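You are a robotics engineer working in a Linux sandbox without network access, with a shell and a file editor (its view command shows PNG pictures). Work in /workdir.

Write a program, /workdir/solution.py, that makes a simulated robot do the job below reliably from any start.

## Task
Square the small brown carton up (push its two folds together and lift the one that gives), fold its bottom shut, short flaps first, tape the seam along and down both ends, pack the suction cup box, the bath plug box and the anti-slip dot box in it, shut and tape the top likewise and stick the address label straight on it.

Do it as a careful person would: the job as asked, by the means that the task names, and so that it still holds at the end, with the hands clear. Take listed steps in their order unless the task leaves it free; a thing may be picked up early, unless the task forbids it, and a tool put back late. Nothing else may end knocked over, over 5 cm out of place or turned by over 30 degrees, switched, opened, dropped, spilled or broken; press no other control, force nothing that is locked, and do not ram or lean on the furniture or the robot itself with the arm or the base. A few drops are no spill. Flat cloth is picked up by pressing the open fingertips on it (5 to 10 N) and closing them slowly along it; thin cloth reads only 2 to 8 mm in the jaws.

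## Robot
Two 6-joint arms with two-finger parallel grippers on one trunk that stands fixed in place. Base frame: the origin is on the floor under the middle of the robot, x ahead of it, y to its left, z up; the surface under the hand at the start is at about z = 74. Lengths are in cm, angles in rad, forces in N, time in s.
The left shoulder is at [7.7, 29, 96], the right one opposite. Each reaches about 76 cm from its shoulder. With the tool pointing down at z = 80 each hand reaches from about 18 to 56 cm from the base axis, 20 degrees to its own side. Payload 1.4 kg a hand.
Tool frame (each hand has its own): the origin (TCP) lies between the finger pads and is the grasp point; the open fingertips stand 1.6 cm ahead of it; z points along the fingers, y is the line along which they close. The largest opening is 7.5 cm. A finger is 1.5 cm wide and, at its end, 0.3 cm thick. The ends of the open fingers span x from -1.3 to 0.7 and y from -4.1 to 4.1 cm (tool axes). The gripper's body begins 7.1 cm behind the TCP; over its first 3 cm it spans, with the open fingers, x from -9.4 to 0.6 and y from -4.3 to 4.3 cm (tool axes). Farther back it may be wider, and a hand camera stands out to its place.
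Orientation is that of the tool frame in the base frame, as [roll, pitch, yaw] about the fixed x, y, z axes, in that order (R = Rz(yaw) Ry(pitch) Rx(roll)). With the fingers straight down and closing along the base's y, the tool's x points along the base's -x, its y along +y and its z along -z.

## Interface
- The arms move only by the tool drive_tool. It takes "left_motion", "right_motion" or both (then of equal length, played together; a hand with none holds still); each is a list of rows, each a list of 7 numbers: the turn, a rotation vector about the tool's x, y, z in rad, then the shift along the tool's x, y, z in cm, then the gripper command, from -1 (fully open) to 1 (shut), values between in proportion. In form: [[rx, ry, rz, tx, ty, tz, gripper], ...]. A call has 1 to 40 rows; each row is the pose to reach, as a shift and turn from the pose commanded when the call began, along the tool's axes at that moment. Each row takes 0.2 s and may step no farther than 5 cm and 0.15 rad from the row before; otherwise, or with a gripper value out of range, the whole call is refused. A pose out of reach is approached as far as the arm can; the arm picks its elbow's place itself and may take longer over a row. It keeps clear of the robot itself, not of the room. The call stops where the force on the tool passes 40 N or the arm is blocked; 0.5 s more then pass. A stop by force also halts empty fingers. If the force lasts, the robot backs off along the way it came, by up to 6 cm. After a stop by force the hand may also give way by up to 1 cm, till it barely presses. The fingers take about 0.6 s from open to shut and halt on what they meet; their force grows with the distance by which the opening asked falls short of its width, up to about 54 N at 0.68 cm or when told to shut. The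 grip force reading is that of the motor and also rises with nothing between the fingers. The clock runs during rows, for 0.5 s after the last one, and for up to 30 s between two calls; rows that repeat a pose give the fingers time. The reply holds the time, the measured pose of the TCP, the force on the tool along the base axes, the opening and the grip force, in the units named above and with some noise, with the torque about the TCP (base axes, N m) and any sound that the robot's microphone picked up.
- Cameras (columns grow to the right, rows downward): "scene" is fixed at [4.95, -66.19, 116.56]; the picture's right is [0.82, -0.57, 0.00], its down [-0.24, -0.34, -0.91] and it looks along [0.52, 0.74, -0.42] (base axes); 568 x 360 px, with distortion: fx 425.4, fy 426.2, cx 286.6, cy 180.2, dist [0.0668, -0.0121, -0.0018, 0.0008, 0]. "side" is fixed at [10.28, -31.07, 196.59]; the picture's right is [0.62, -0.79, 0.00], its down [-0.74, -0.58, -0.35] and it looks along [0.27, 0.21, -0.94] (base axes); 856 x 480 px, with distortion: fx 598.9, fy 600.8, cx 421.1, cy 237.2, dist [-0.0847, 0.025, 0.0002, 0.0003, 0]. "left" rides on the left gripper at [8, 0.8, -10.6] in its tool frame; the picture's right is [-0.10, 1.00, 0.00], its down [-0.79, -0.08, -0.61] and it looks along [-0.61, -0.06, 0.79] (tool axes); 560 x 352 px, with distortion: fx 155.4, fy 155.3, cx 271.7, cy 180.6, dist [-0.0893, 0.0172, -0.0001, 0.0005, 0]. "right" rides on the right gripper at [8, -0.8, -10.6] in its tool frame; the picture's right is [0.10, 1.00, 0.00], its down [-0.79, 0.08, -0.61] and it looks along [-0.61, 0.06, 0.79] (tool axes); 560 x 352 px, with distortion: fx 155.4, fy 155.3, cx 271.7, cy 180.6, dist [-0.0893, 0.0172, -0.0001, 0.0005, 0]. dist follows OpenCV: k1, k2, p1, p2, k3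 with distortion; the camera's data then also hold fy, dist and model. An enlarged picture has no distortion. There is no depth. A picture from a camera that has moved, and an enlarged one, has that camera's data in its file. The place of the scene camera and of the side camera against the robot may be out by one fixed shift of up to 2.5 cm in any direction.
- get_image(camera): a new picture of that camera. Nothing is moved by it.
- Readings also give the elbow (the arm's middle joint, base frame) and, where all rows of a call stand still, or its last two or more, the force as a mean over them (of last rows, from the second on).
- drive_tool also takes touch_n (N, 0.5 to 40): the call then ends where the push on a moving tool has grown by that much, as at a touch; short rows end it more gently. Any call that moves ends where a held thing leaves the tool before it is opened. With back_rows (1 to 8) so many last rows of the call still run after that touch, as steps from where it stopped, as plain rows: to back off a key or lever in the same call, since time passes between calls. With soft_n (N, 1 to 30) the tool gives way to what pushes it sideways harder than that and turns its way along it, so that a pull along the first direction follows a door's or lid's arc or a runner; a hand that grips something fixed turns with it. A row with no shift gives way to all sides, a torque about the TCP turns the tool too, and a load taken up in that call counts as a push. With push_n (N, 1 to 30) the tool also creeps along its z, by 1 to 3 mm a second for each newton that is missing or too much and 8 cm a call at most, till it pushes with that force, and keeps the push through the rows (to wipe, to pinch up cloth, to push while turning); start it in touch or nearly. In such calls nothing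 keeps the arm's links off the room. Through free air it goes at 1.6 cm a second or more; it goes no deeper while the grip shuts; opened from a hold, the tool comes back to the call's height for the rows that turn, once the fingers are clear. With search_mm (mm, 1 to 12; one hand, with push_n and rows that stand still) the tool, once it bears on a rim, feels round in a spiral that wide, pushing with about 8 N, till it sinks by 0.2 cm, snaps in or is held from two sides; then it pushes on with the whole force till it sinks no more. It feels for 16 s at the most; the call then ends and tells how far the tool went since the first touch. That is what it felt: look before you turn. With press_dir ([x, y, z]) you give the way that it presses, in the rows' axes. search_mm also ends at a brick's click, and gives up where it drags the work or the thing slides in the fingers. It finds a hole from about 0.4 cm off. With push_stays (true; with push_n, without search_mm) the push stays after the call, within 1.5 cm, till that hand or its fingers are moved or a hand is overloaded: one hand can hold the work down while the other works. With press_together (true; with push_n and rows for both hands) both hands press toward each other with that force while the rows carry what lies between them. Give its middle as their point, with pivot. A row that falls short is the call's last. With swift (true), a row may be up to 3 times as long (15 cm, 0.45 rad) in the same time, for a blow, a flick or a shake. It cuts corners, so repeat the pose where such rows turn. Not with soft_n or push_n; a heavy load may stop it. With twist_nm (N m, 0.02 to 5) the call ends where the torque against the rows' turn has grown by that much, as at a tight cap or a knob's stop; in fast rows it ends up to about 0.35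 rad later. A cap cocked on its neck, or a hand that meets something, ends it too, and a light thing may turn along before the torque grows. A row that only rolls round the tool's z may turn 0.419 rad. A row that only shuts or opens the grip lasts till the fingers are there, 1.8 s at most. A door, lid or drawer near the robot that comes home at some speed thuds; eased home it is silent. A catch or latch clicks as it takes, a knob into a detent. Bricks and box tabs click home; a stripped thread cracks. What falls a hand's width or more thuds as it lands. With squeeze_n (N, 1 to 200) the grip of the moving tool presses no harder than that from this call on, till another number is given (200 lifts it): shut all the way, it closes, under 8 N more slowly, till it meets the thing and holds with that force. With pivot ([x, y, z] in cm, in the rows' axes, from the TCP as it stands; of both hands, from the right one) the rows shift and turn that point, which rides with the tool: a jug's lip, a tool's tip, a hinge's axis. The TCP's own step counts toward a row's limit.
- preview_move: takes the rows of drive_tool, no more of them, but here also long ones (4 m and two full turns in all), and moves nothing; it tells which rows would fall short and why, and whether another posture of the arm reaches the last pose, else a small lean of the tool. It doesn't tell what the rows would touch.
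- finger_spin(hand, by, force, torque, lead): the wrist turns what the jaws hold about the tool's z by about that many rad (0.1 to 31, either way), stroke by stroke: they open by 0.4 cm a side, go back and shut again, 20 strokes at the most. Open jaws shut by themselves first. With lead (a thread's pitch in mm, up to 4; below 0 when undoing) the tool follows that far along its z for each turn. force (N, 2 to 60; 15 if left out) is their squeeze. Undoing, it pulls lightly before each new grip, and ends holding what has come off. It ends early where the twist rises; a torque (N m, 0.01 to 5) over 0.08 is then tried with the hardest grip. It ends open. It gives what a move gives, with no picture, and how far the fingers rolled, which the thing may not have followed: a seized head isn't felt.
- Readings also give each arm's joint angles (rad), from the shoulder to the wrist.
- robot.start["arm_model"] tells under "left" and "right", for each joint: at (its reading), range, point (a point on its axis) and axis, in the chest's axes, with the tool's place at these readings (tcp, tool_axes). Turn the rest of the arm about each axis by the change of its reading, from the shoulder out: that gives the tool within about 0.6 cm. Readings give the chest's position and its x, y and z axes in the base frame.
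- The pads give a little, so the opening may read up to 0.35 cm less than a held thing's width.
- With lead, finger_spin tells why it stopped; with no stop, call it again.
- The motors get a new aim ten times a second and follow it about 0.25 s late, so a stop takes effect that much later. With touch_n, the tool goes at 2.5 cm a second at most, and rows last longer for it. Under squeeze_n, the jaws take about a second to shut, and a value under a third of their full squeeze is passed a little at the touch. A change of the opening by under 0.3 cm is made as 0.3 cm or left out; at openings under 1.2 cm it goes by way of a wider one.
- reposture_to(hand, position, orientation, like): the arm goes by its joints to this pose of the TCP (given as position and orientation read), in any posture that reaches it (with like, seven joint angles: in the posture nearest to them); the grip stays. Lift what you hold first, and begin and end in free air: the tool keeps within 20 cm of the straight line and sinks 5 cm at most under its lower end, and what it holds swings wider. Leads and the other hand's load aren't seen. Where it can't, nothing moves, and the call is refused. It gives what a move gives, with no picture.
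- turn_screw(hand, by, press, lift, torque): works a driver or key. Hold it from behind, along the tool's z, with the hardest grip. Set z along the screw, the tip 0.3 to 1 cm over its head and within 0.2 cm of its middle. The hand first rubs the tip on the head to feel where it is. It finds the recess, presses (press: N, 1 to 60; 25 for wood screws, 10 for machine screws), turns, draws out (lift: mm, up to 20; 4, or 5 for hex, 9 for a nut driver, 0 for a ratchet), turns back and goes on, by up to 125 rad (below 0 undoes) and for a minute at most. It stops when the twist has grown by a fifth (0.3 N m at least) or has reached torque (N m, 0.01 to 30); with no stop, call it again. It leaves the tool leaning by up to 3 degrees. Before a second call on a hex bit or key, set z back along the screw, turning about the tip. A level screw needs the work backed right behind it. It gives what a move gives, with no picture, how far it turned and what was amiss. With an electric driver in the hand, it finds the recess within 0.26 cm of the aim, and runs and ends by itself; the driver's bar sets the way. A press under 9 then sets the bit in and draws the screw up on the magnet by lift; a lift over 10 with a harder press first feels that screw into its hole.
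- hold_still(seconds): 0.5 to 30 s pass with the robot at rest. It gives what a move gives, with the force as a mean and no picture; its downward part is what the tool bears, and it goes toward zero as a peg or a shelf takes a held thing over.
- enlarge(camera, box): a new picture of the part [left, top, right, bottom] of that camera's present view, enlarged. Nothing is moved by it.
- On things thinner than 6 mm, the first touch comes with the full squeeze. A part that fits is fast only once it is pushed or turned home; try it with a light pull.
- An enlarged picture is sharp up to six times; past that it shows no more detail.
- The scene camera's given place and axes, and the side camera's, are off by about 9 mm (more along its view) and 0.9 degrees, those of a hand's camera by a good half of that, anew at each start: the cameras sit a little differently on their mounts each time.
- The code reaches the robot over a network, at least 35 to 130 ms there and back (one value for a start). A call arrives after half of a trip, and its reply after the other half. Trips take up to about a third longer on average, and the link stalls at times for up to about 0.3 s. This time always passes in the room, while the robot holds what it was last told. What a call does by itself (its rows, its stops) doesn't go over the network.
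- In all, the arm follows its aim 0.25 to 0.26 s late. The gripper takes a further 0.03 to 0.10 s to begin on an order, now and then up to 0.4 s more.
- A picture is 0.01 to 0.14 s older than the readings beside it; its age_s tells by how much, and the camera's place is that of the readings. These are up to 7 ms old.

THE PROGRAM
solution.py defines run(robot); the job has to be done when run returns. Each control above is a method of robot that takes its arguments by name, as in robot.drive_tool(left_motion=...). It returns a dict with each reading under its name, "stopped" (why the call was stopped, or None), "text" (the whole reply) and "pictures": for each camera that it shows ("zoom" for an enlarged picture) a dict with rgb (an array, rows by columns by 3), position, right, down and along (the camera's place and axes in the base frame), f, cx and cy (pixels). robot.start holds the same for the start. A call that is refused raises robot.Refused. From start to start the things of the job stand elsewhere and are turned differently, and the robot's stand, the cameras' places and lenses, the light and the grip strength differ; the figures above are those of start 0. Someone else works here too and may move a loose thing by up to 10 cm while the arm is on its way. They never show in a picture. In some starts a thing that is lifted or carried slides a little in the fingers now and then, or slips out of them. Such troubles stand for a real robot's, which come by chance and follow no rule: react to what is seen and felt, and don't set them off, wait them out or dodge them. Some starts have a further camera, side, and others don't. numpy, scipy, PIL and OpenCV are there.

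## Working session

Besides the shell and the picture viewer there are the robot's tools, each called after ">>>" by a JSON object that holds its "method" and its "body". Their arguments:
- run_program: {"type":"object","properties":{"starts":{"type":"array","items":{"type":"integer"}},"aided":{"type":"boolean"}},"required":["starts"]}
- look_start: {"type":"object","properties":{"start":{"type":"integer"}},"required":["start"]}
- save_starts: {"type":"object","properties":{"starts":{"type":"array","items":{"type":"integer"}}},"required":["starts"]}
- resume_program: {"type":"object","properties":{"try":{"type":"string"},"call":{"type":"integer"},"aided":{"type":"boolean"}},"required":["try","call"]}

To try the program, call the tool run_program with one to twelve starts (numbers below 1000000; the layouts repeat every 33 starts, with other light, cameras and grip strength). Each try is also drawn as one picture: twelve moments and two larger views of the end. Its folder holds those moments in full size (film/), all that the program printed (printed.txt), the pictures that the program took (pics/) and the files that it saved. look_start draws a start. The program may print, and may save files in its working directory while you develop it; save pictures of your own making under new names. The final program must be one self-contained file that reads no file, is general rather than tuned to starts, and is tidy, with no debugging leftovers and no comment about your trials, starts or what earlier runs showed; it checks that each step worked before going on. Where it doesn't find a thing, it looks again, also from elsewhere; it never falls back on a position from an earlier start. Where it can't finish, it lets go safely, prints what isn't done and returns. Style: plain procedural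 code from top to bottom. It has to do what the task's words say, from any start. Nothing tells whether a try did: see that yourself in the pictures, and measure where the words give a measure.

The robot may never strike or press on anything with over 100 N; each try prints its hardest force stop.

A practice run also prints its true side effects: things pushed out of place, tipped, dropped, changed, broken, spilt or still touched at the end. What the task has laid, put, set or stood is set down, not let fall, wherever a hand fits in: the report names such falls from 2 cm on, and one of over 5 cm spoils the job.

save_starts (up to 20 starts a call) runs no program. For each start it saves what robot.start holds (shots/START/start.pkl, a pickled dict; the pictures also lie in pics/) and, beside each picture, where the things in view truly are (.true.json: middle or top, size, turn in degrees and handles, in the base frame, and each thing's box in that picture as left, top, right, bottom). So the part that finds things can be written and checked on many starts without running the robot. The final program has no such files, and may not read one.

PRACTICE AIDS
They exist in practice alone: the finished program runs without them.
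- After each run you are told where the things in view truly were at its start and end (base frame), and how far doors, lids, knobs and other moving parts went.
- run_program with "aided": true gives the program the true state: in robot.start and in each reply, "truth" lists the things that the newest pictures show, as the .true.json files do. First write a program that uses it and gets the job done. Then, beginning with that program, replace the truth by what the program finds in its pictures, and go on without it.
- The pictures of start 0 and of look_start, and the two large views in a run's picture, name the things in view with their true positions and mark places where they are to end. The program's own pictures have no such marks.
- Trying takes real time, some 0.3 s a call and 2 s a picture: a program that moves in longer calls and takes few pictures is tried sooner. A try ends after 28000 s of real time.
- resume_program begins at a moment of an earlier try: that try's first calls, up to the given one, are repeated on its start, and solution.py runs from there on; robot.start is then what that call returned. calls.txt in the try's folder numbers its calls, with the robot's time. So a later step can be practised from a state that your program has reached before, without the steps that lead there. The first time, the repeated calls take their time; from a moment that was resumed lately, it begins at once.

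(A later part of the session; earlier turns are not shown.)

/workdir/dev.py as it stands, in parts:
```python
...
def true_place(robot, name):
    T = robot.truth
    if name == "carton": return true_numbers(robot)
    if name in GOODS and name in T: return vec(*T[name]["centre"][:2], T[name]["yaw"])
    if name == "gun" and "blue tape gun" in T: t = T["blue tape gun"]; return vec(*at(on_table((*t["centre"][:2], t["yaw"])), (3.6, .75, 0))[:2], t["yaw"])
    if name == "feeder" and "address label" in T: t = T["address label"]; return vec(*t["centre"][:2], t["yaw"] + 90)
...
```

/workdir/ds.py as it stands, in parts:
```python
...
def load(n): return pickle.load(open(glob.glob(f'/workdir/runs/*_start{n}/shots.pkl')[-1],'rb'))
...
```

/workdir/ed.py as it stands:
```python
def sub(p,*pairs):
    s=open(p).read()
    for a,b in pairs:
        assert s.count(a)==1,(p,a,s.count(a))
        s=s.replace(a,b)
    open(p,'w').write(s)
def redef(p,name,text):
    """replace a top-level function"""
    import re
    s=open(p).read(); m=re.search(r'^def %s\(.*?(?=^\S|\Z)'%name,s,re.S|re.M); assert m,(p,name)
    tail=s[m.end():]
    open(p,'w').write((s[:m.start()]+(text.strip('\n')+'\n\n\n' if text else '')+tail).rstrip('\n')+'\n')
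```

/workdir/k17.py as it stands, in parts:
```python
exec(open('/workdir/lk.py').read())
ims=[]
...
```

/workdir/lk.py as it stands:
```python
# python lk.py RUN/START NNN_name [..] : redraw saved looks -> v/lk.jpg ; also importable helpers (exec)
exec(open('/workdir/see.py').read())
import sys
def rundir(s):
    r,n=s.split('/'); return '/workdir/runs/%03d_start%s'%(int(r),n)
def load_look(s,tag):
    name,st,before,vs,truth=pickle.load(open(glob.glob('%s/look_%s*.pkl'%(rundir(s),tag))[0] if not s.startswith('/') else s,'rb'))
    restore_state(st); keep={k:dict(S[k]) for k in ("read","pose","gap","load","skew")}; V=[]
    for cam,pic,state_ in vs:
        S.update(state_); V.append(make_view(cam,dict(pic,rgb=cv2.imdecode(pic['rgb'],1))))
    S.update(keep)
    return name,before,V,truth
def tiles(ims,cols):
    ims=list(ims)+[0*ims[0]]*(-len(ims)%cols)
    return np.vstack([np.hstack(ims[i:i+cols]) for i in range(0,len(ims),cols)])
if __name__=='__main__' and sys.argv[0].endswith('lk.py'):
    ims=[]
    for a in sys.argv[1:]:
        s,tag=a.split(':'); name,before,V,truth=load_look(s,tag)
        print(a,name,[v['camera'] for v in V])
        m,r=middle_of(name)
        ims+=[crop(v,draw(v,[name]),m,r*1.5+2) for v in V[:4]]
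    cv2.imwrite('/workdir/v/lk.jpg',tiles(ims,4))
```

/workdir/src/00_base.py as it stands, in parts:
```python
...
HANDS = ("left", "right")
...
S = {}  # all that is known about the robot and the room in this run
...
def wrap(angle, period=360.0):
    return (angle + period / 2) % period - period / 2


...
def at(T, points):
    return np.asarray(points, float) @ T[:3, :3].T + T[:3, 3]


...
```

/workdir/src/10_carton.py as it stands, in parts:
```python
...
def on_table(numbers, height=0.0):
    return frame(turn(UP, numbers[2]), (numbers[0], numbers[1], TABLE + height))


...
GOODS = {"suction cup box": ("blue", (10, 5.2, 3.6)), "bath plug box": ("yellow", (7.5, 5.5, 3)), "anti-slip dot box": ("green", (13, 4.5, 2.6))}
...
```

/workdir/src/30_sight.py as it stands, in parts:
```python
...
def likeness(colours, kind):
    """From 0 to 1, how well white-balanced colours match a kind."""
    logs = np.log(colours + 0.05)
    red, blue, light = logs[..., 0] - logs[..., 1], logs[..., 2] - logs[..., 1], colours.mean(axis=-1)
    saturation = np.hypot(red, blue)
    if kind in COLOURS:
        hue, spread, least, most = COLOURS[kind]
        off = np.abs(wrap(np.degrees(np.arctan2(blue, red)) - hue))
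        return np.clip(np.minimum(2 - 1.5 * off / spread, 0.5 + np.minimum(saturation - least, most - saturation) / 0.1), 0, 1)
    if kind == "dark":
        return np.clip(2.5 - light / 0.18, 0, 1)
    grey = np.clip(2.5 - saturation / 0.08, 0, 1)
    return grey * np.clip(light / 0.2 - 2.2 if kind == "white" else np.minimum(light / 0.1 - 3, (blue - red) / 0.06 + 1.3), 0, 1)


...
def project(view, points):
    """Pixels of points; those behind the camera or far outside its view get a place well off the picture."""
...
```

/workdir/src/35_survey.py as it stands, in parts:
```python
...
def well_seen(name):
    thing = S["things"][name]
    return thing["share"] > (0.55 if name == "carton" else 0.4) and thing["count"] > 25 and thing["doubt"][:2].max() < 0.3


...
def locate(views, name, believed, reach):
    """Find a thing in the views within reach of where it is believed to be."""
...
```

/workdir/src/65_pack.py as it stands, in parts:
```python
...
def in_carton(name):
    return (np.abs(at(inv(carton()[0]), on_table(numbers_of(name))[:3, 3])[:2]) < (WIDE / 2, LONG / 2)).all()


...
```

```bash
cd /workdir && for s in 172 177 168 169; do echo "== $s"; awk '/==== 7 /,/==== 10 /' runs/071_start$s/log.txt | grep -E "lowered|boxes|pinched wall|drive_tool|flap 1[13]0" | cut -c1-150; done; for s in 142 145 149; do echo "== $s"; awk '/==== 6 /,/==== 9 /' runs/070_start$s/log.txt | grep -E "lowered|boxes" | cut -c1-150; done
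```

```text
== 172
  lowered [0.34 0.34 0.9 ]
  boxes suct [-1.2  0.2 -1. ] -1 bath [ 4.2 -7.  -3. ] 2
  boxes suct [-4.3 -0.6 -1.4] 0 bath [ 4.3 -7.  -3. ] 2
  boxes suct [-3.  -0.5 -2.7] 0 bath [ 4.2 -6.9 -3. ] 2
  lowered [-0.7  -0.35 -0.75]
  boxes suct [-3.8 -0.6 -1.3] 8 bath [ 4.3 -7.  -3.1] 1 anti [ 2.5  4.5 -2.6] -0
  boxes suct [-3.8 -0.6 -1.3] 8 bath [ 4.3 -7.  -3. ] 1 anti [ 3.4  4.3 -3.2] -0
  flap 110: -99 0 111 111 lag [0.3 0.2] F [2.4 4.1] [-0.3  0.7]
  flap 130: -99 0 112 112 lag [1.2 1.6] F [4.5 7. ] [-0.3  0.7]
  flap 130: -99 0 112 112 lag [1.1 1.5] F [6.3 9.8] [-0.3  0.7]
  flap 130: -99 0 112 112 lag [1.1 1.4] F [ 8.  12.3] [-0.3  0.7]
  flap 130: -99 0 112 112 lag [1.  1.4] F [ 9.4 14.8] [-0.3  0.7]
  pinched wall 93 |   ?   0 113 113 | [41.3 -9.8 79.2] yaw 56 tip 0
== 177
  lowered [0.24 0.29 0.86]
  boxes suct [-1.3 -0.2 -0.9] -2 bath [ 3.7 -7.  -3. ] 4
  boxes suct [-4.3 -0.6 -1.5] -0 bath [ 3.7 -7.1 -3. ] 4
  boxes suct [-3.1 -0.6 -2.7] -0 bath [ 3.7 -7.1 -3. ] 4
  lowered [-0.54 -0.3  -0.63]
  boxes suct [-4.  -1.  -1.3] 6 bath [ 3.9 -7.1 -3. ] 3 anti [ 2.2  4.3 -2.7] -0
  boxes suct [-4.1 -1.  -1.3] 5 bath [ 3.9 -7.  -3. ] 3 anti [ 2.9  4.2 -3.2] 1
  flap 110: -99 0 111 111 lag [0.2 0.3] F [2.7 4.4] [0.  0.8]
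  flap 130: -99 0 127 112 lag [0.4 1.9] F [2.3 7.4] [0.  0.8]
  flap 130: -99 0 126 112 lag [0.3 1.8] F [ 2.1 10.2] [0.  0.8]
  flap 130: -99 0 123 112 lag [0.5 1.8] F [ 2.9 12.9] [0.  0.8]
  flap 130: -99 0 129 112 lag [0.2 1.7] F [ 2.  15.6] [0.  0.8]
  pinched wall 93 |   ?   0 150 112 | [ 39.7 -13.4  79.2] yaw 43 tip 0
== 168
  lowered [0.15 0.4  0.78]
  boxes suct [-1.2  0.2 -0.9] -1 bath [ 3.9 -6.8 -3. ] 5
  boxes suct [-4.4 -0.9 -1.5] -1 bath [ 4.1 -7.  -3. ] 4
  boxes suct [-3.  -0.8 -2.7] -1 bath [ 4.1 -7.  -3. ] 4
  lowered [-0.89 -0.16 -0.64]
  boxes suct [-3.5 -0.9 -1.3] 8 bath [ 4.6 -6.9 -3. ] -1 anti [ 2.6  4.5 -2.6] -1
  boxes suct [-4.8 -0.9 -2.7] 0 bath [ 4.6 -6.9 -3. ] -1 anti [ 3.5  4.1 -3.2] -1
  flap 110: 0 0 113 111 lag [0.1 0.3] F [2.7 4.3] [0.  0.1]
  flap 130: 0 0 135 133 lag [0.4 0.8] F [2.  3.6] [0.1 0.1]
  pinched wall 93 |   0   0 149 144 | [ 42.  -10.8  79.2] yaw 52 tip 0
== 169
   #343 drive_tool stopped in row 1 (left hand): the force on the tool passed its limit at 40 N (the readings are from after the stop); the commanded 
  lowered [0.12 0.03 0.9 ]
  boxes suct [-1.1 -0.8 -0.9] -2 bath [ 3.6 -7.1 -3. ] 2
  boxes suct [-4.9 -1.9 -2.8] 0 bath [ 3.7 -7.1 -3. ] 2
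  boxes suct [-4.9 -1.9 -2.8] 0 bath [ 3.7 -7.1 -3. ] 2
  lowered [-0.11 -0.36 -0.37]
  boxes suct [-4.9 -1.9 -2.8] 0 bath [ 3.7 -7.1 -3. ] 2 anti [ 3.   4.  -2.7] 0
  boxes suct [-4.9 -1.9 -2.8] 0 bath [ 3.7 -7.1 -3. ] 2 anti [ 3.9  3.6 -3.2] 0
  flap 110: -99 0 119 116 lag [0.3 0.5] F [2.6 2. ] [0.1 0.2]
  flap 130: -99 0 132 132 lag [0.2 0.5] F [2.4 2. ] [0.1 0.2]
  pinched wall 93 |   ?   0 150 137 | [42.2 -8.4 79.2] yaw 59 tip 0
== 142
  lowered [-0.16  0.01  0.34]
  boxes suct [-1.3 -0.1 -1.7] 1
  boxes suct [-4.9 -0.2 -2.2] -0
  boxes suct [-4.9 -0.2 -2.2] -0
  lowered [-0.14  0.36  0.4 ]
  boxes suct [-4.6 -0.1 -2.1] -0 bath [ 3.7 -6.9 -1.3] 2
  boxes suct [-4.8 -0.2 -2.6] 0 bath [ 4.3 -6.8 -2.9] 2
  lowered [-0.72 -0.43 -0.47]
  boxes suct [-4.8 -0.2 -2.6] 0 bath [ 4.3 -6.8 -2.9] 2 anti [ 2.3  4.3 -2.6] 1
  boxes suct [-4.8 -0.2 -2.6] 0 bath [ 4.3 -6.8 -2.9] 2 anti [ 3.1  4.  -3.2] 1
== 145
  lowered [-0.67 -0.28 -0.52]
  boxes suct [-1.7  0.2 -2.4] 0
  boxes suct [-4.8  0.1 -2.7] 0
  boxes suct [-4.8  0.1 -2.7] 0
  lowered [-0.25  0.23 -0.06]
  boxes suct [-4.8  0.1 -2.7] 0 bath [ 3.2 -6.9 -1.6] 0
  boxes suct [-4.9  0.  -2.7] -0 bath [ 4. -7. -3.] -0
  lowered [-0.78 -0.18 -0.76]
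  boxes suct [-4.9  0.  -2.7] -0 bath [ 4.  -6.9 -3. ] -0 anti [ 2.4  4.4 -2.6] -0
  boxes suct [-4.9  0.  -2.7] -0 bath [ 4. -7. -3.] -0 anti [ 3.6  4.2 -3.2] 1
== 149
  lowered [-0.45 -0.27 -0.3 ]
  boxes suct [-1.7 -0.  -2.4] 0
  boxes suct [-4.9 -0.4 -2.6] -0
  boxes suct [-4.9 -0.3 -2.6] -0
  lowered [-0.06  0.39  0.27]
  boxes suct [-4.6 -0.4 -2.5] -0 bath [ 3.8 -6.9 -1.7] -0
  boxes suct [-4.9 -0.5 -2.7] -1 bath [ 4.3 -6.9 -3. ] 2
  lowered [-0.84 -0.51 -0.73]
  boxes suct [-4.9 -0.6 -2.7] -1 bath [ 4.3 -6.9 -3.1] 2 anti [ 2.2  4.2 -2.6] -1
  boxes suct [-4.9 -0.6 -2.7] -1 bath [ 4.3 -6.9 -3. ] 2 anti [ 3.6  3.6 -3.2] 0
```

```bash
cd /workdir && awk '/==== 5 /,0' runs/071_start179/log.txt | cut -c1-150 | head -40; echo; awk '/==== 4 /,0' runs/071_start183/log.txt | grep -v "heard: rip$" | cut -c1-150 | head -70
```

```text
! ==== 5 turn the carton over t370 ck s5 call 190
! places 30 [ 42. -10.  52.] 6.0 [42. -6. 52.] 6.0
! topple 1.4 (1, (40, 45), (20, 42)) (-1, (0, 60), (0, 60)) [ 41. -12.  60.]
#190 see bath pl [44.4 -8.8] [30.] err [-12.7 -12.7] [-90] s0 n3 d2.00
#192 see bath pl [57.1  4.1] [120.] err [0.  0.2] [0] s79 n24 d0.24
! shift bath plug box left spare 0.0 bonus -1.5 [ 57.   4. 119.] [ 62.  23. 120.]
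#197 see bath pl [50.3  9.5] [124.] err [1.3 1. ] [3] s53 n19 d0.25
#199 see bath pl [49.   8.8] [121.] err [0.  0.3] [0] s90 n42 d0.18
!! FAILED turn the carton over the bath plug box was moved
#206 see carton [ 41.4 -11.8] [  44.   92.   -1.   -0.    0.   -1. -180.] err [0.3 0.5] [ 0  0 -2  0  0 -1] s84 n218 d0.18 [76, 75, 46, 76]
! places 30 [ 42. -10.  52.] 6.0 [42. -6. 52.] 6.0
! topple 1.4 (1, (40, 45), (20, 42)) (-1, (0, 60), (0, 60)) [ 41. -12.  60.]
#206 see bath pl [44.3  6.2] [62.] err [-4.7 -2.3] [-59] s6 n18 d1.80
! shift bath plug box left spare 2.0 bonus 0.0 [ 49.   9. 121.] [ 47.  26. 210.]
#212 see bath pl [49.4  8.1] [120.] err [ 0.4 -0.4] [-1] s75 n24 d0.25
#220 t444 gripped L p[49.3  8.7 76.5] e[ 0.2  0.  -0.2] a0.6 F[-1  0  0] g5.4
  guide 0.00 wall 92 |   1   0  -0   ? | LOW  90  90  98  94 [ 40.8 -12.5  86.7] yaw 44 tip 180
  guide 0.50 wall 92 |   1  -0  -0   ? | LOW  90  90  98  94 [ 41.  -12.3  87.6] yaw 61 tip 172
  guide 1.00 wall 93 |   1   3  -0   ? | LOW  90  90  98  93 [ 40.8 -12.7  88.2] yaw 60 tip 134
#241 see carton [ 41.4 -12. ] [ 70.  92.   1.   0.   1.  -0. -90.] err [0.1 0.4] [ 0 -1  0  0  1  0] s87 n223 d0.13 [79, 55]
! ==== 6 pack the bath plug box t474 ck s6 call 241
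#241 see bath pl [46.9 25.9] [-148.] err [0.1 0.3] [2] s64 n14 d0.83
#243 see bath pl [47.  26.3] [-151.] err [0.2 0.7] [-1] s79 n24 d0.24
! places 30 [ 42. -10.  52.] 6.0 [42. -6. 52.] 6.0
! pinch 7.6 right [0, 0, 0, 1] 15 [ 42. -10.  52.]
#252 t498 pinched R p[ 38.  -21.7  91.9] e[0.2 0.  0.9] a2.2 F[ 1 -1  0] g0.3
#253 t502 set R p[46.6 -3.6 90.5] e[0.1 0.1 0.3] a0.7 F[ 2  1 -1] g0.3
   wall 93 |  -2   1  -0  -0 | [ 40.1 -10.1  79.7] yaw 52 tip 3
#257 see carton [40.6 -9. ] [55. 92. -4.  5.  3. -2. -0.] err [0.4 1.1] [ 4 -1 -3  4  3 -2] s73 n128 d0.19 [63, 50]
#260 see carton [40.5 -9.6] [53. 92. -4.  3. -0. -5. -0.] err [0.4 0.5] [ 2 -1 -3  2  0 -5] s89 n141 d0.20 [78, 41]
! shift bath plug box left spare 1.2 bonus -0.5 [  47.   26. -151.] [ 56.   2. 150.]
#264 see bath pl [47.1 26.2] [-150.] err [0.3 0.6] [0] s88 n24 d0.26
#271 t528 gripped L p[47.4 26.3 76.6] e[0.4 0.1 0.1] a0.7 F[-2  0  1] g5.4
#279 see bath pl [56.  2.] [151.] err [0.2 0.1] [1] s79 n24 d0.26
#286 see bath pl [58.6  4.3] [150.] err [2.8 2.4] [0] s25 n28 d0.29
#286 see bath pl [58.6  4.3] [149.] err [2.8 2.4] [-1] s25 n28 d0.28
#286 see bath pl [58.6  4.3] [149.] err [2.8 2.4] [-1] s25 n28 d0.28
#286 see bath pl [58.6  4.3] [149.] err [2.8 2.4] [-1] s25 n28 d0.28
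#286 see bath pl [58.6  4.3] [149.] err [2.8 2.4] [-1] s25 n28 d0.28
!! FAILED pack the bath plug box the bath plug box is not to be seen

! ==== 4 tape the bottom t301 ck s4 call 140
! shift gun right spare 1.8 bonus -0.2 [ 56. -39.  16.] [ 54 -42  40]
#144 see gun [ 55.9 -39.2] [16.] err [-0.1 -0.1] [0] s48 n64 d0.50
#151 t322 gripped R p[ 48.7 -44.3  76.4] e[-0.  -0.1 -0. ] a0.3 F[-2  0  2] g2.2
#166 t342 gripped R p[ 49.3 -49.5  76.4] e[-0.2 -0.1 -0. ] a0.2 F[ 0 -1  3] g2.2
! straddle (8, 30, 1) 1.20
  straddle at [8.55 0.11 0.15]
#174 see carton [40.  -5.5] [48. 90. 89. 92. 90. 90.  0.] err [0.2 0.1] [  3   2  -1   1  -9 -10] s76 n119 d0.17 [64, 58, 54]
   #175 drive_tool stopped in row 6 (right hand): the held thing left the tool; the commanded pose is now the measured one
!! FAILED tape the bottom the gun slipped from the fingers
#183 see carton [40.5 -6.2] [45. 89. 54. 53. 90. 90.  0.] err [0.  0.2] [ 0  2  1 -1 -9 -9] s76 n214 d0.15 [61, 47, 51, 64, 69, 60, 45]
#183 see gun [ 56.2 -42.4] [53.] err [-0.2  0.1] [1] s80 n88 d0.14
! shift gun right spare 0.0 bonus -0.4 [ 56. -42.  53.] [ 54 -42  40]
#192 t398 gripped R p[ 53.9 -50.8  77.9] e[ 0.3 -1.   2.5] a2.2 F[-2 -1  8] g2.2
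#207 t419 gripped R p[ 50.1 -49.   76.3] e[-0.   0.  -0.1] a0.2 F[ 0 -1  4] g2.2
! straddle (8, 30, 1) 1.20
  straddle at [ 7.23 -0.24  2.79]
#215 see carton [40.8 -6.3] [46. 89. 89. 89. 90. 90.  0.] err [ 0.3 -0. ] [ 1  2 23 20 -9 -9] s79 n141 d0.14 [69, 69, 61]
#218 see in hand [-0.  -0.7] [ 0.3  0.2  0.  -0.1] s75 n64 d2.65 ck ready0 call 218
#219 roll [-13.5  -5.    0.    0.    0. ] -> [-13.2   0.1  -5. ] 0 gun [ 0.4  0.2 -0.1] box [0.6 0.2]
#220 roll [-12.5  -5.    0.    7.    0. ] -> [-9.   0.5 -5.1] 5 gun [0.1 0.2 0.1] box [3.1 0.2]
#221 roll [-12.5  -1.5   0.    3.    0. ] -> [-9.4  0.8 -2.1] 5 gun [ 0.4  0.1 -0. ] box [3.2 0.2]
#222 roll [-12.5  -0.3   0.    2.5   0. ] -> [-9.5  0.9 -0.8] 5 gun [ 0.5  0.1 -0. ] box [3.2 0.2]
#223 roll [-12.5  -0.3   0.    2.5   1. ] -> [-9.4  0.4 -0.2] 4 gun [ 0.4  0.1 -0.1] box [3.2 0.2]
#224 roll [-12.5  -0.3   0.    2.5   2. ] -> [-9.4 -0.1  0.7] 4 gun [ 0.4  0.1 -0.1] box [3.2 0.2]
#225 roll [-12.5  -0.3   0.    2.5   3. ] -> [-9.6 -0.3  1.2] 3 gun [ 0.4  0.1 -0. ] box [3.1 0.2]
#226 roll [-12.5  -0.3   0.    2.5   4. ] -> [-9.6 -0.6  1.6] 3 gun [ 0.4  0.1 -0.1] box [3.1 0.2]
#227 roll [-12.5  -0.3   0.    2.5   5. ] -> [-9.9 -1.   2.4] 2 gun [ 0.4  0.2 -0.1] box [3.1 0.2]
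#228 roll [-3.   1.2  0.   2.  -7. ] -> [-5.2  2.6 -2.5] -1 gun [ 0.   0.1 -0. ] box [7.1 0.2]
   #233 drive_tool heard: snap
#233 roll [  8.    1.2 -48.    0.   -7. ] -> [ 5.2  2.6 -0. ] -51 gun [ 0.2  0.  -0.5] box [19.3 -1.5]
#234 roll [ 11.5   1.2 -48.    0.   -4. ] -> [ 9.1  2.  -0. ] -51 gun [ 0.4 -0.  -0.6] box [20.6 -3.8]
#235 roll [ 12.    1.2 -48.    0.   -4. ] -> [9.8 2.  0.1] -51 gun [ 0.4  0.  -0.6] box [21.1 -4.1]
#237 roll [ 12.5  -3.5 -48.   -6.   -1. ] -> [ 7.4  2.3 -1. ] -57 gun [ 0.6  0.  -0.5] box [20.7 -3.5]
#238 roll [ 12.5  -5.  -48.   -6.    0. ] -> [ 7.1  1.9 -1.5] -57 gun [ 0.6  0.1 -0.5] box [20.5 -3.5]
#239 roll [ 12.5  -5.  -48.   -6.   -1. ] -> [ 7.   2.  -1.6] -58 gun [ 0.5  0.1 -0.5] box [20.5 -3.3]
#240 roll [ 12.5  -5.  -48.   -6.   -2. ] -> [ 7.   2.1 -1.7] -58 gun [ 0.5  0.  -0.5] box [20.4 -3.2]
#241 roll [ 12.5  -5.  -48.   -6.   -3. ] -> [ 7.   2.1 -1.7] -58 gun [ 0.5  0.  -0.5] box [20.4 -3.2]
#242 roll [ 12.5  -5.  -48.   -6.   -4. ] -> [ 6.9  2.1 -1.8] -58 gun [ 0.4  0.1 -0.5] box [20.4 -3.3]
#243 roll [ 12.5  -5.  -48.   -6.   -5. ] -> [ 6.9  2.2 -1.9] -58 gun [ 0.4  0.  -0.5] box [20.3 -3.2]
#244 roll [ 12.5  -5.  -48.   -6.   -6. ] -> [ 6.9  2.1 -2. ] -58 gun [ 0.4  0.1 -0.5] box [20.3 -3.2]
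#245 roll [ 12.5  -5.  -48.   -6.   -7. ] -> [ 6.7  2.3 -2.4] -58 gun [ 0.3  0.  -0.5] box [20.2 -3.2]
#246 roll [ 12.5  -5.  -48.   -6.   -8. ] -> [ 6.6  2.3 -2.6] -58 gun [ 0.2  0.  -0.5] box [20.2 -3.1]
#247 roll [ 12.5  -5.  -48.   -6.   -9. ] -> [ 6.6  2.4 -2.7] -58 gun [ 0.1  0.1 -0.4] box [20.2 -3.1]
#248 roll [ 12.5  -5.  -48.   -6.  -10. ] -> [ 6.6  2.4 -2.8] -58 gun [ 0.1  0.1 -0.4] box [20.2 -3.1]
#249 roll [ 12.5  -5.  -48.   -6.  -11. ] -> [ 6.6  2.3 -2.8] -58 gun [ 0.1  0.1 -0.4] box [20.2 -3.1]
#251 roll [ 13.  -5. -48.   0.   0.] -> [ 8.9  1.6 -1.9] -55 gun [ 0.2 -0.  -0.6] box [21.5 -4. ]
#252 roll [ 19.5  -5.  -18.    0.    0. ] -> [19.1  0.3 -5. ] -19 gun [ 0.5  0.  -0.6] box [29.7 -9.2]
#253 roll [ 19.5   6.  -10.    0.    0. ] -> [19.5  0.3  6.1] -10 gun [ 1.1  0.1 -0.6] box [29.8 -9.1]
#254 roll [ 19.5  10.  -10.    0.    0. ] -> [19.7  0.  10.2] -10 gun [ 1.1  0.1 -0.4] box [29.8 -9.1]
#255 roll [ 19.5  14.  -10.    0.    0. ] -> [19.7  0.1 14.1] -10 gun [ 1.1  0.1 -0.5] box [29.8 -9.1]
#262 see carton [28.7  6.7] [10. 89. 53. 91. 90. 90.  0.] err [  2.7 -14.3] [-2 -1  0 38 -8 -9] s12 n67 d1.10 [4, 6, 6, 9]
#264 see carton [28.7  8.8] [13. 89. 55. 87. 90. 90.  0.] err [  2.7 -12.2] [ 0 -1  2 34 -8 -9] s30 n168 d0.40 [21, 19, 15, 26]
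#266 see carton [27.8 13.6] [13. 90. 89. 89. 90. 90.  0.] err [ 1.7 -7.4] [ 0  0 36 36 -8 -9] s36 n174 d0.63 [31, 18, 18, 27, 29, 31, 16]
#268 see carton [26.1 21. ] [13. 91. 90. 91. 90. 90.  0.] err [ 0.1 -0. ] [ 0  1 37 38 -8 -8] s83 n211 d0.18 [76, 52, 60, 68, 78, 76, 50]
!! FAILED tape the bottom the tape does not hold the seam
#275 see carton [25.8 21.1] [12. 89. 54. 51. 90. 90.  0.] err [-0.3  0. ] [ 0 -2  1 -2 -8 -8] s85 n165 d0.19 [71, 42, 51, 69, 75, 72, 30]
! places 10 [42. -8. 46.] 2.0 [ 40. -10.  46.] 2.0
! slide 0.9 [26. 21. 12.] [ 14. -22.  30.] [2, 3]
#275 see suction [35.6 31.8] [52.] err [-1.3  1. ] [-26] s90 n10 d0.47
#275 see suction [35.7 31.7] [52.] err [-1.2  0.9] [-26] s90 n10 d0.49
#275 see suction [35.7 31.7] [52.] err [-1.2  0.9] [-26] s90 n10 d0.49
#275 see suction [35.7 31.7] [52.] err [-1.2  0.9] [-26] s90 n10 d0.49
#275 see suction [35.7 31.7] [52.] err [-1.2  0.9] [-26] s90 n10 d0.49
!! FAILED tape the bottom the suction cup box is not to be seen
#282 see carton [25.7 21. ] [12. 88. 54. 51. 90. 90.  0.] err [-0.3 -0.1] [-1 -2  1 -2 -8 -8] s88 n164 d0.18 [78, 41, 49, 70, 78, 71, 36]
! places 10 [42. -8. 46.] 2.0 [ 40. -10.  46.] 2.0
! slide 0.9 [26. 21. 12.] [ 14. -22.  30.] [2, 3]
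#282 see suction [37.9 31.4] [95.] err [1.  0.6] [17] s43 n21 d0.55
#282 see suction [35.7 31.6] [54.] err [-1.2  0.8] [-24] s80 n10 d0.51
```

```bash
cd /workdir && export OMP_NUM_THREADS=1; grep -l "NO SIDE" runs/071*/log.txt; awk '/==== 6 /,0' runs/071_start179/log.txt | cut -c1-130 | sed -n 21,40p; python lk.py 71/179:286_bath 71/171:226_bath
```

```text
runs/071_start168/log.txt
runs/071_start169/log.txt
runs/071_start171/log.txt
runs/071_start173/log.txt
runs/071_start179/log.txt
runs/071_start183/log.txt
#293 see carton [40.4 -9.9] [52. 92. -1.  0. -1.  0. -0.] err [0.3 0.2] [ 0 -1  0 -1 -1  0] s91 n222 d0.17 [83, 44]
#293 see bath pl [55.9  2.5] [150.] err [0.1 0.6] [0] s30 n10 d0.92
#302 see bath pl [57.8  2.9] [151.] err [2. 1.] [1] s58 n26 d0.22
!! FAILED pack the bath plug box the bath plug box was moved
#309 see carton [40.4 -9.9] [52. 93. -1.  0. -1. -0. -0.] err [0.3 0.2] [ 0  0  0 -1 -1  0] s88 n217 d0.16 [80, 48]
#309 see bath pl [52.9  5.2] [166.] err [-2.9  3.3] [16] s20 n10 d1.95
#311 see bath pl [56.1  2. ] [150.] err [0.3 0.1] [0] s74 n34 d0.27
#318 see bath pl [57.9  2.9] [151.] err [2.1 1. ] [1] s54 n28 d0.22
!! FAILED pack the bath plug box the bath plug box was moved
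#325 see carton [40.4 -9.9] [51. 93. -1.  1. -1.  1. -0.] err [0.2 0.2] [ 0  1  0  0 -1  1] s89 n214 d0.17 [81, 48]
#325 see bath pl [54.   4.1] [151.] err [-1.8  2.2] [1] s10 n10 d1.78
#327 see bath pl [56.1  2.1] [151.] err [0.3 0.2] [1] s62 n34 d0.27
#334 see bath pl [58.   3.1] [156.] err [2.2 1.2] [6] s48 n27 d0.24
!! FAILED pack the bath plug box the bath plug box was moved
#341 see carton [40.3 -9.8] [51. 93. -1.  1. -1.  1. -0.] err [0.2 0.3] [ 0  1  0  0 -1  1] s88 n214 d0.16 [80, 44]
! LEFT ['pack the bath plug box']
real time 1348 s, calls 341, sim 662 s
71/179:286_bath bath plug box ['scene', 'right', 'left']
71/171:226_bath bath plug box ['scene', 'right', 'left']
```

View /workdir/v/lk.jpg

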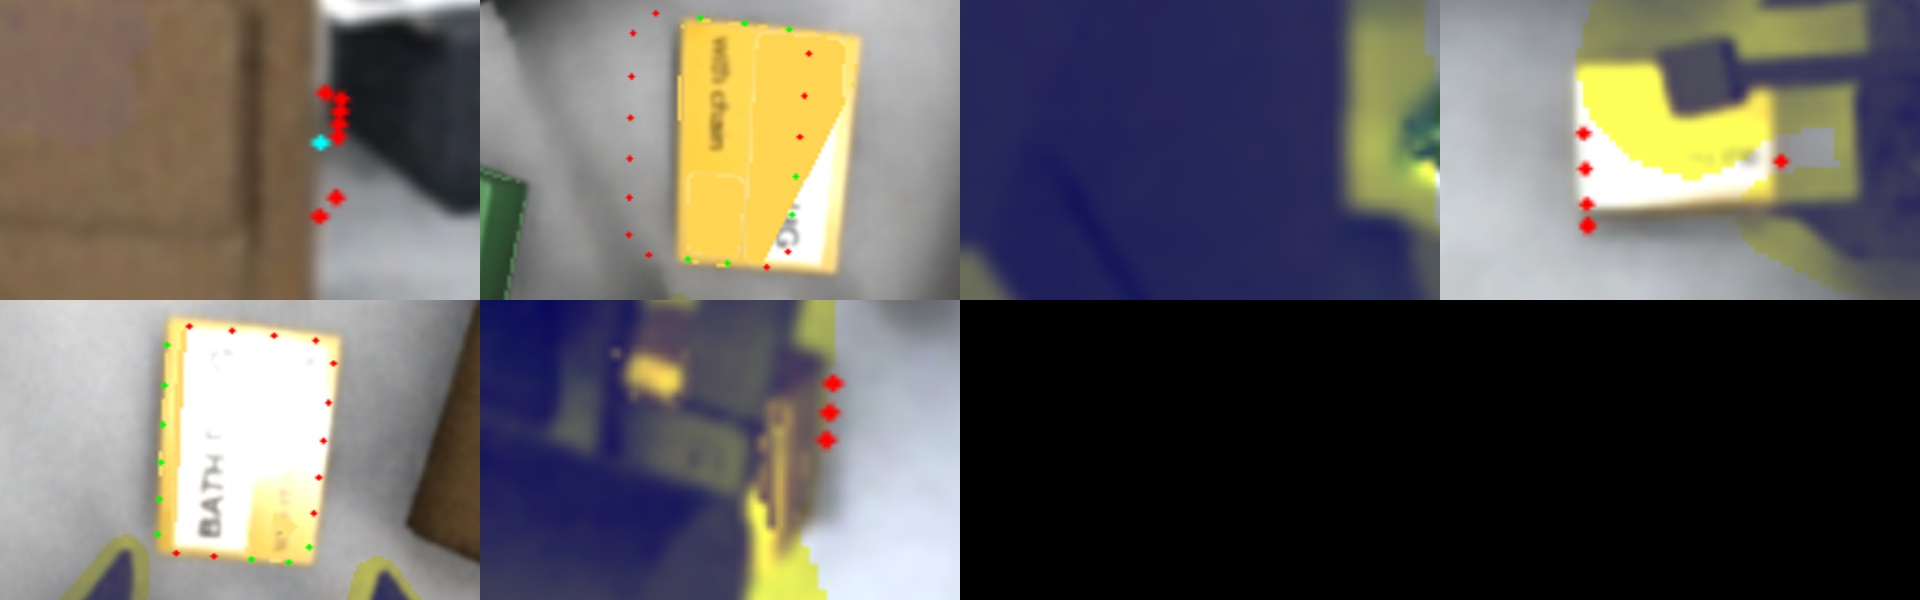

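```bash
cd /workdir && export OMP_NUM_THREADS=1; cat lk.py | head -24; cat > rg.py <<'E'
# regression over saved looks: rg.py RUNS KINDS [drop]
exec(open('/workdir/lk.py').read().split("if __name__")[0].split("\nims=")[0])
from multiprocessing import Pool
class R: pass
def one(f):
    name,before,V,truth=load_look(f,'')
    if len(sys.argv)>3: V=[v for v in V if v['camera']!='side']
    r=R(); r.truth=truth; true=true_place(r,name)
    if true is None or before is None: return None
    if name in GOODS:
        S['things'][name]['numbers']=true
        if in_carton(name): return None
    S['things'][name]['numbers']=before
    t=locate(V,name,before,13); d=t['numbers']-true; d[2]=wrap(d[2],180)
    return f[5:].replace('_start','/').replace('/look_',':')[:-4],d[:3],t['share'],t['count'],t['doubt'][:2].max(),well_seen(name)
if __name__=='__main__':
    fs=[f for r in sys.argv[1].split(',') for k in sys.argv[2].split(',') for f in sorted(glob.glob('runs/%03d_*/look_*_%s.pkl'%(int(r),k)))]
    with Pool(2) as p: res=[o for o in p.map(one,fs) if o]
    ok=[o for o in res if o[5]]; e=np.array([np.hypot(*o[1][:2]) for o in ok])
    print(len(res),'looks, well seen',len(ok),'median err %.2f p90 %.2f'%(np.median(e),np.percentile(e,90)),'share p10 %.2f p50 %.2f'%tuple(np.percentile([o[2] for o in res if o[3]>20],(10,50))))
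    for o in res:
        bad=np.hypot(*o[1][:2])>1.0 or abs(o[1][2])>6
        if (o[5] and bad) or (o[3]>20 and o[2]<.5): print(o[0],o[1].round(1),'s%.2f n%d d%.2f'%o[2:5],'WRONG' if o[5] and bad else '')
E
time python rg.py 70,71 bath,suct,anti drop
```

```text
# python lk.py RUN/START NNN_name [..] : redraw saved looks -> v/lk.jpg ; also importable helpers (exec)
exec(open('/workdir/see.py').read())
import sys
def rundir(s):
    r,n=s.split('/'); return '/workdir/runs/%03d_start%s'%(int(r),n)
def load_look(s,tag):
    name,st,before,vs,truth=pickle.load(open(glob.glob('%s/look_%s*.pkl'%(rundir(s),tag))[0] if not s.startswith('/') else s,'rb'))
    restore_state(st); keep={k:dict(S[k]) for k in ("read","pose","gap","load","skew")}; V=[]
    for cam,pic,state_ in vs:
        S.update(state_); V.append(make_view(cam,dict(pic,rgb=cv2.imdecode(pic['rgb'],1))))
    S.update(keep)
    return name,before,V,truth
def tiles(ims,cols):
    ims=list(ims)+[0*ims[0]]*(-len(ims)%cols)
    return np.vstack([np.hstack(ims[i:i+cols]) for i in range(0,len(ims),cols)])
if __name__=='__main__' and sys.argv[0].endswith('lk.py'):
    ims=[]
    for a in sys.argv[1:]:
        s,tag=a.split(':'); name,before,V,truth=load_look(s,tag)
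        print(a,name,[v['camera'] for v in V])
        m,r=middle_of(name)
        ims+=[crop(v,draw(v,[name]),m,r*1.5+2) for v in V[:4]]
    cv2.imwrite('/workdir/v/lk.jpg',tiles(ims,4))multiprocessing.pool.RemoteTraceback: 
"""
Traceback (most recent call last):
  File "/workdir/rg.py", line 6, in one
    name,before,V,truth=load_look(f,'')
                        ~~~~~~~~~^^^^^^
  File "<string>", line 7, in load_look
  File "<string>", line 5, in rundir
ValueError: too many values to unpack (expected 2)
"""

The above exception was the direct cause of the following exception:

Traceback (most recent call last):
  File "/workdir/rg.py", line 18, in <module>
    with Pool(2) as p: res=[o for o in p.map(one,fs) if o]
                                       ~~~~~^^^^^^^^
ValueError: too many values to unpack (expected 2)

real	0m0.571s
user	0m0.480s
sys	0m0.061s
```

```bash
cd /workdir && export OMP_NUM_THREADS=1; sed -i "s#load_look(f,'')#load_look('/workdir/'+f,'')#" rg.py; time python rg.py 70,71 bath,suct,anti drop; python - <<'E'
exec(open('/workdir/lk.py').read())
for s,t in (('71/171','226_bath'),('71/179','286_bath')):
    name,before,V,truth=load_look(s,t); v=[v for v in V if v['camera']=='right'][0]
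    tt=truth[name]; P=at(on_table((*tt['centre'][:2],tt['yaw']),3),[(x,0,0) for x in np.arange(-4.6,-2.4,.25)]+[(0,y,0) for y in np.arange(1.6,3.8,.25)])
    raw=v['dev'][1]['rgb']; raw=cv2.imdecode(raw,1); px=project(v,P).round().astype(int)
    print([tuple(int(c) for c in raw[y,x]) for x,y in px]); print((raw[5,5]/v['rgb'][5,5]).round())
E
```

```text
294 looks, well seen 212 median err 0.25 p90 0.53 share p10 0.52 p50 0.77
070/142:322_bath [-0.1  0.2 -0.3] s0.48 n23 d0.23 
070/148:321_bath [-0.3  0.1  1.3] s0.49 n55 d0.32 
070/148:345_bath [-0.1  0.6  1.1] s0.47 n38 d0.23 
070/149:311_bath [-0.2 -0.1  0. ] s0.45 n42 d0.21 
070/149:329_bath [ 0.1 -1.1  0.4] s0.50 n46 d0.28 WRONG
070/149:335_bath [-0.2 -0.2 -0. ] s0.45 n51 d0.21 
070/145:224_suct [ 0.3  0.5 -0.4] s0.28 n32 d0.44 
070/147:031_suct [-0.2 -0.5 -0.4] s0.43 n46 d0.27 
070/148:243_suct [ -0.3   0.5 -13.2] s0.43 n28 d0.48 
070/149:241_suct [ 2.1 -1.9  0.3] s0.44 n34 d0.24 WRONG
070/149:266_suct [ 0.   0.6 -0.7] s0.45 n51 d0.24 
070/139:389_anti [-0.5  0.2 -0.3] s0.47 n68 d0.37 
070/139:420_anti [-13.1 -13.1  89.7] s0.00 n30 d2.00 
070/147:346_anti [-0.   0.1 -0.2] s0.49 n55 d0.29 
070/147:364_anti [-0.4  0.4 -0.2] s0.22 n37 d0.52 
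071/168:218_bath [ 0.2  1.2 -0.7] s0.48 n46 d0.22 WRONG
071/171:226_bath [-0.1  0.6  0.3] s0.31 n29 d0.25 
071/171:228_bath [0.3 0.4 0.3] s0.49 n53 d0.20 
071/173:226_bath [-0.2 -0.3 -0.3] s0.48 n25 d0.18 
071/177:350_bath [-0.1 -0.3  2. ] s0.49 n49 d0.17 
071/179:286_bath [2.1 1.1 5.7] s0.52 n27 d0.24 WRONG
071/179:302_bath [2.  1.  0.9] s0.58 n26 d0.22 WRONG
071/179:318_bath [2.1 1.  0.9] s0.54 n28 d0.22 WRONG
071/179:334_bath [2.  1.  1.5] s0.54 n28 d0.22 WRONG
071/183:040_bath [ -0.4  -0.2 -14.2] s0.41 n58 d0.38 
071/171:253_suct [-0.1  0.4  1.9] s0.49 n55 d0.31 
071/177:376_suct [-0.4 -0.1 -1. ] s0.23 n22 d1.11 
071/183:282_suct [ 1.   0.7 17.6] s0.38 n21 d0.58 
[(110, 105, 102), (110, 104, 99), (158, 132, 78), (189, 154, 90), (194, 171, 126), (199, 176, 131), (200, 181, 136), (193, 163, 108), (195, 169, 123), (136, 133, 125), (193, 191, 181), (215, 211, 200), (216, 208, 195), (220, 209, 189), (194, 160, 84), (195, 161, 85), (96, 87, 77), (100, 97, 92)]
[133. 129. 125.]
[(243, 239, 221), (238, 239, 235), (237, 238, 236), (235, 237, 238), (232, 237, 236), (234, 236, 236), (239, 239, 239), (238, 240, 240), (239, 241, 242), (132, 134, 135), (136, 138, 139), (136, 138, 139), (134, 136, 136), (131, 133, 133), (129, 129, 129), (128, 128, 128), (125, 127, 127), (122, 124, 124)]
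[153. 156. 157.]
real	1m3.198s
user	1m59.714s
sys	0m3.035s
```

```bash
cd /workdir && export OMP_NUM_THREADS=1; python - <<'E'
from ed import *
sub('src/30_sight.py',('''        off = np.abs(wrap(np.degrees(np.arctan2(blue, red)) - hue))
''','''        off = np.abs(wrap(np.degrees(np.arctan2(blue, red)) - hue))
        if kind == "yellow":  # its thin rims blur into the white print
            least, spread = least / np.clip(light, 1, 1.4) ** 3, spread * np.clip(light, 1, 1.4)
'''))
E
python rg.py 70,71 bath drop; python lk.py 70/149:241_suct 70/147:364_anti 70/145:224_suct
```

```text
137 looks, well seen 85 median err 0.23 p90 0.62 share p10 0.62 p50 0.83
070/149:311_bath [-0.2 -0.1  0. ] s0.45 n42 d0.21 
070/149:329_bath [ 0.1 -1.1  0.4] s0.50 n46 d0.28 WRONG
071/168:218_bath [ 0.1  1.2 -3.1] s0.48 n48 d0.23 WRONG
071/179:286_bath [2.  1.  1.6] s0.71 n28 d0.21 WRONG
071/179:302_bath [2.  1.  1.1] s0.77 n26 d0.21 WRONG
071/179:318_bath [2.1 1.  1.1] s0.71 n28 d0.21 WRONG
071/179:334_bath [2.  1.  1.5] s0.71 n28 d0.21 WRONG
071/183:040_bath [ -0.5  -0.2 -16. ] s0.45 n60 d0.36 
70/149:241_suct suction cup box ['scene', 'right', 'side']
70/147:364_anti anti-slip dot box ['scene', 'right', 'left', 'side']
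70/145:224_suct suction cup box ['scene', 'right', 'side', 'left']
```

View /workdir/v/lk.jpg

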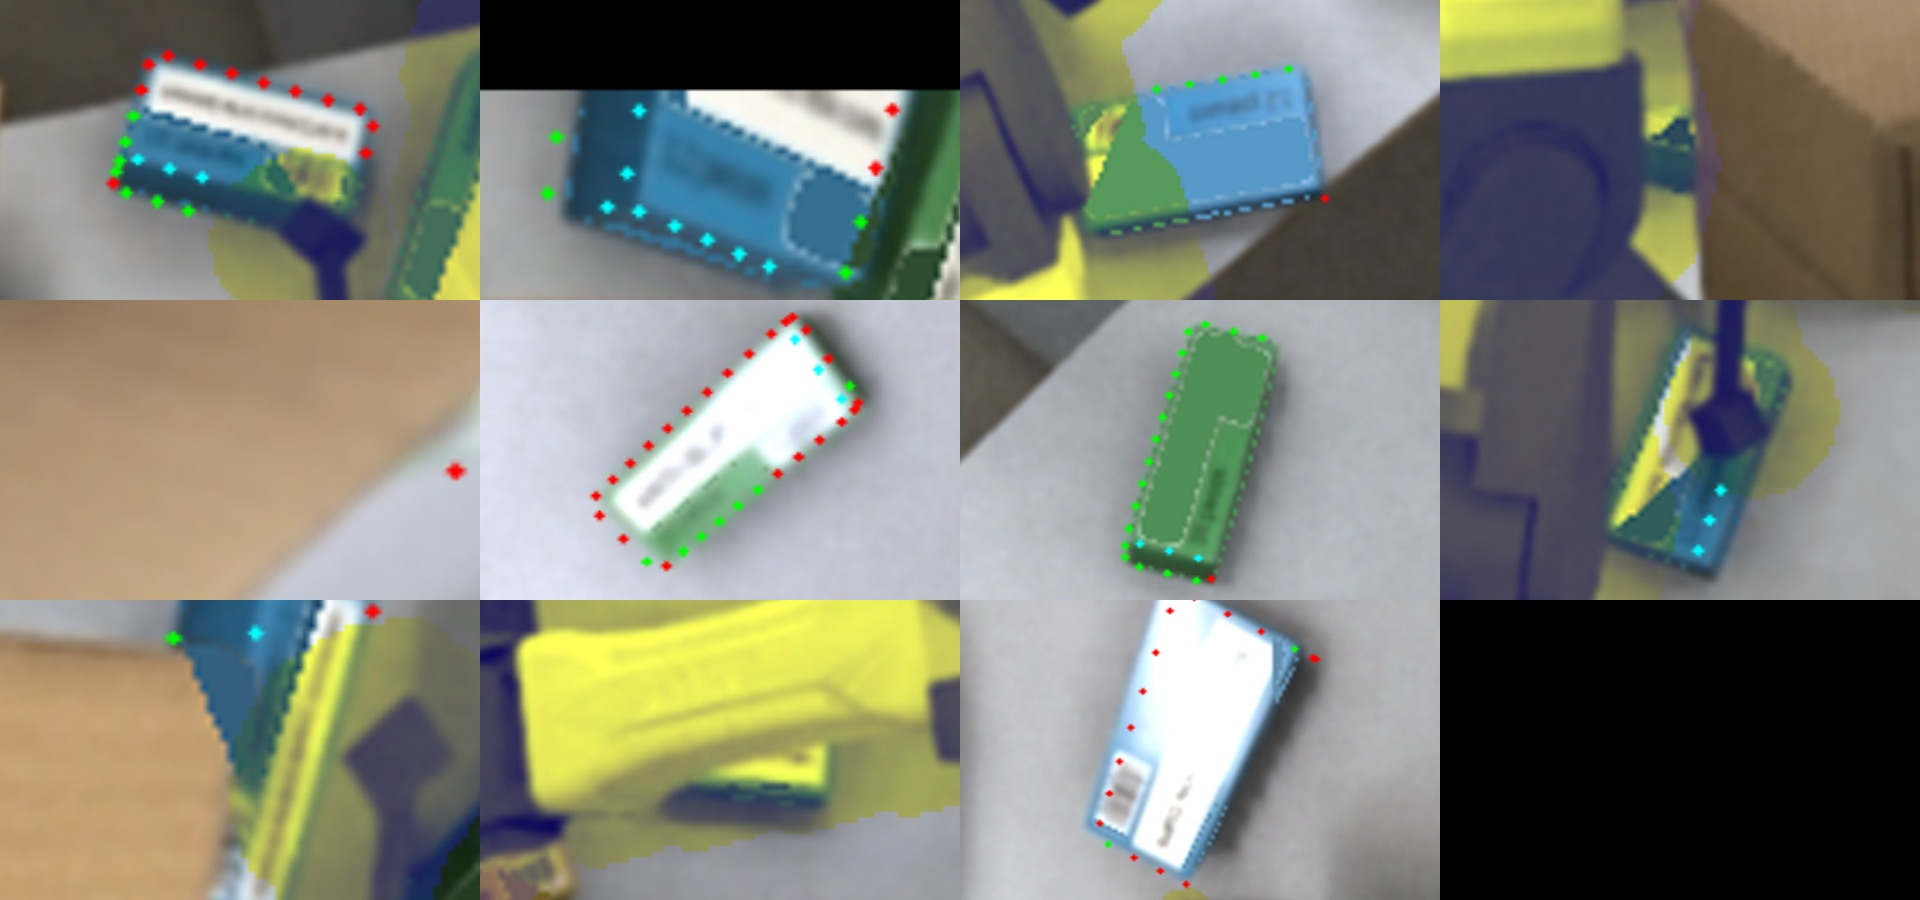

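```bash
cd /workdir && export OMP_NUM_THREADS=1; python - <<'E'
exec(open('/workdir/lk.py').read())
for d in sorted(glob.glob('runs/07[01]*')):
    n,old=pickle.load(open(d+'/ck_s1.pkl','rb'))
    print(d[-3:],int(d[-3:])%33,'side' in old['cameras'],*[old['cameras'][h]['numbers'][6:].round(1) for h in HANDS])
name,before,V,truth=load_look('71/179','302_bath'); v=[v for v in V if v['camera']=='right'][0]; print(np.degrees(v['joints']).round(), S['pose']['right'].round(2))
E
```

```text
135 3 True [ 0.   0.1  0.2 -2.1 -0.8  0.8 -0.  -0.1 -0.1] [ 0.  -0.3 -0.3  2.2 -1.2 -2.7 -0.1  0.1  0. ]
139 7 True [-0.2  0.2  0.3 -2.5  1.8  3.5  0.  -0.2 -0.1] [ 0.1 -0.  -0.1  0.9 -1.9  2.5  0.   0.  -0.1]
142 10 True [-0.1 -0.1 -0.   3.2 -0.7 -0.8  0.   0.1  0. ] [ 0.2 -0.3  0.2  1.4 -1.8  2.  -0.  -0.2 -0.1]
145 13 True [ 0.   0.3  0.3 -1.1 -0.7 -1.1  0.  -0.1 -0. ] [-0.  -0.1  0.3  1.5 -1.5 -0.7  0.  -0.1 -0. ]
146 14 True [-0.   0.5 -0.3  2.1  0.3  3.   0.2  0.6  0. ] [-0.1  0.2  0.1 10.1  1.8 -2.1 -0.2 -0.7  0.2]
147 15 True [ 0.3  0.1  0.5  2.2 -0.3 -0.6  0.   0.1  0.1] [-0.3 -0.1 -0.   0.5  0.9 -1.1 -0.  -0.2  0.1]
148 16 True [-0.  -0.3 -0.  -1.   1.  -0.8  0.  -0.1  0.2] [-0.1 -0.1  0.   1.   1.4 -1.8 -0.1  0.   0. ]
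149 17 True [-0.   0.3  0.4  1.2  1.4  3.1 -0.1  0.1 -0. ] [-0.  -0.   0.1 -1.6  0.8  0.3  0.1 -0.1 -0. ]
168 3 False [-0.   0.4 -0.3 -2.1 -0.7 -0.1 -0.   0.1 -0.1] [-0.   0.  -0.8  2.6 -1.  -2.6  0.1  0.   0. ]
169 4 False [ 0.1  0.1 -0.4 -3.7 -1.5  1.6 -0.  -0.1  0.2] [-0.1 -0.1 -0.  -2.   0.9  0.7  0.   0.1  0.1]
171 6 False [ 0.2  0.1 -0.2 -1.8 -1.2 -4.2  0.  -0.  -0.1] [-0.2 -0.3  0.5  1.1 -0.  -1.2  0.   0.   0.1]
172 7 True [-0.2 -0.2  0.3 -2.1  1.7  4.3  0.  -0.3 -0.1] [ 0.2 -0.2 -0.   0.8 -2.   2.7 -0.1  0.1 -0.1]
173 8 False [-0.   0.3  0.1  3.9 -0.1  1.  -0.1  0.3 -0.1] [ 0.  -0.1 -0.5  1.8 -0.3  2.4  0.1 -0.3 -0. ]
177 12 True [ 0.1 -0.1  0.2  2.8 -0.2 -0.6 -0.   0.2 -0. ] [-0.1  0.2 -0.6 -0.1  0.9 -2.   0.1 -0.2  0.1]
179 14 False [-0.1  0.3 -0.2  2.   0.3  3.1  0.2  0.7  0. ] [ 0.3  0.2  0.5  9.7  2.  -1.3 -0.1 -0.8  0.3]
183 18 False [ 0.1  0.2  0.  -3.3 -0.9 -2.4  0.  -0.2  0. ] [ 0.   0.   0.5 -2.2 -0.5 -3.9  0.   0.1  0.1]
[ 49.  65.  45.  56. -21. -99.] [[ 0.82 -0.5   0.28 51.71]
 [-0.47 -0.87 -0.16  4.26]
 [ 0.32  0.   -0.95 81.42]
 [ 0.    0.    0.    1.  ]]
```

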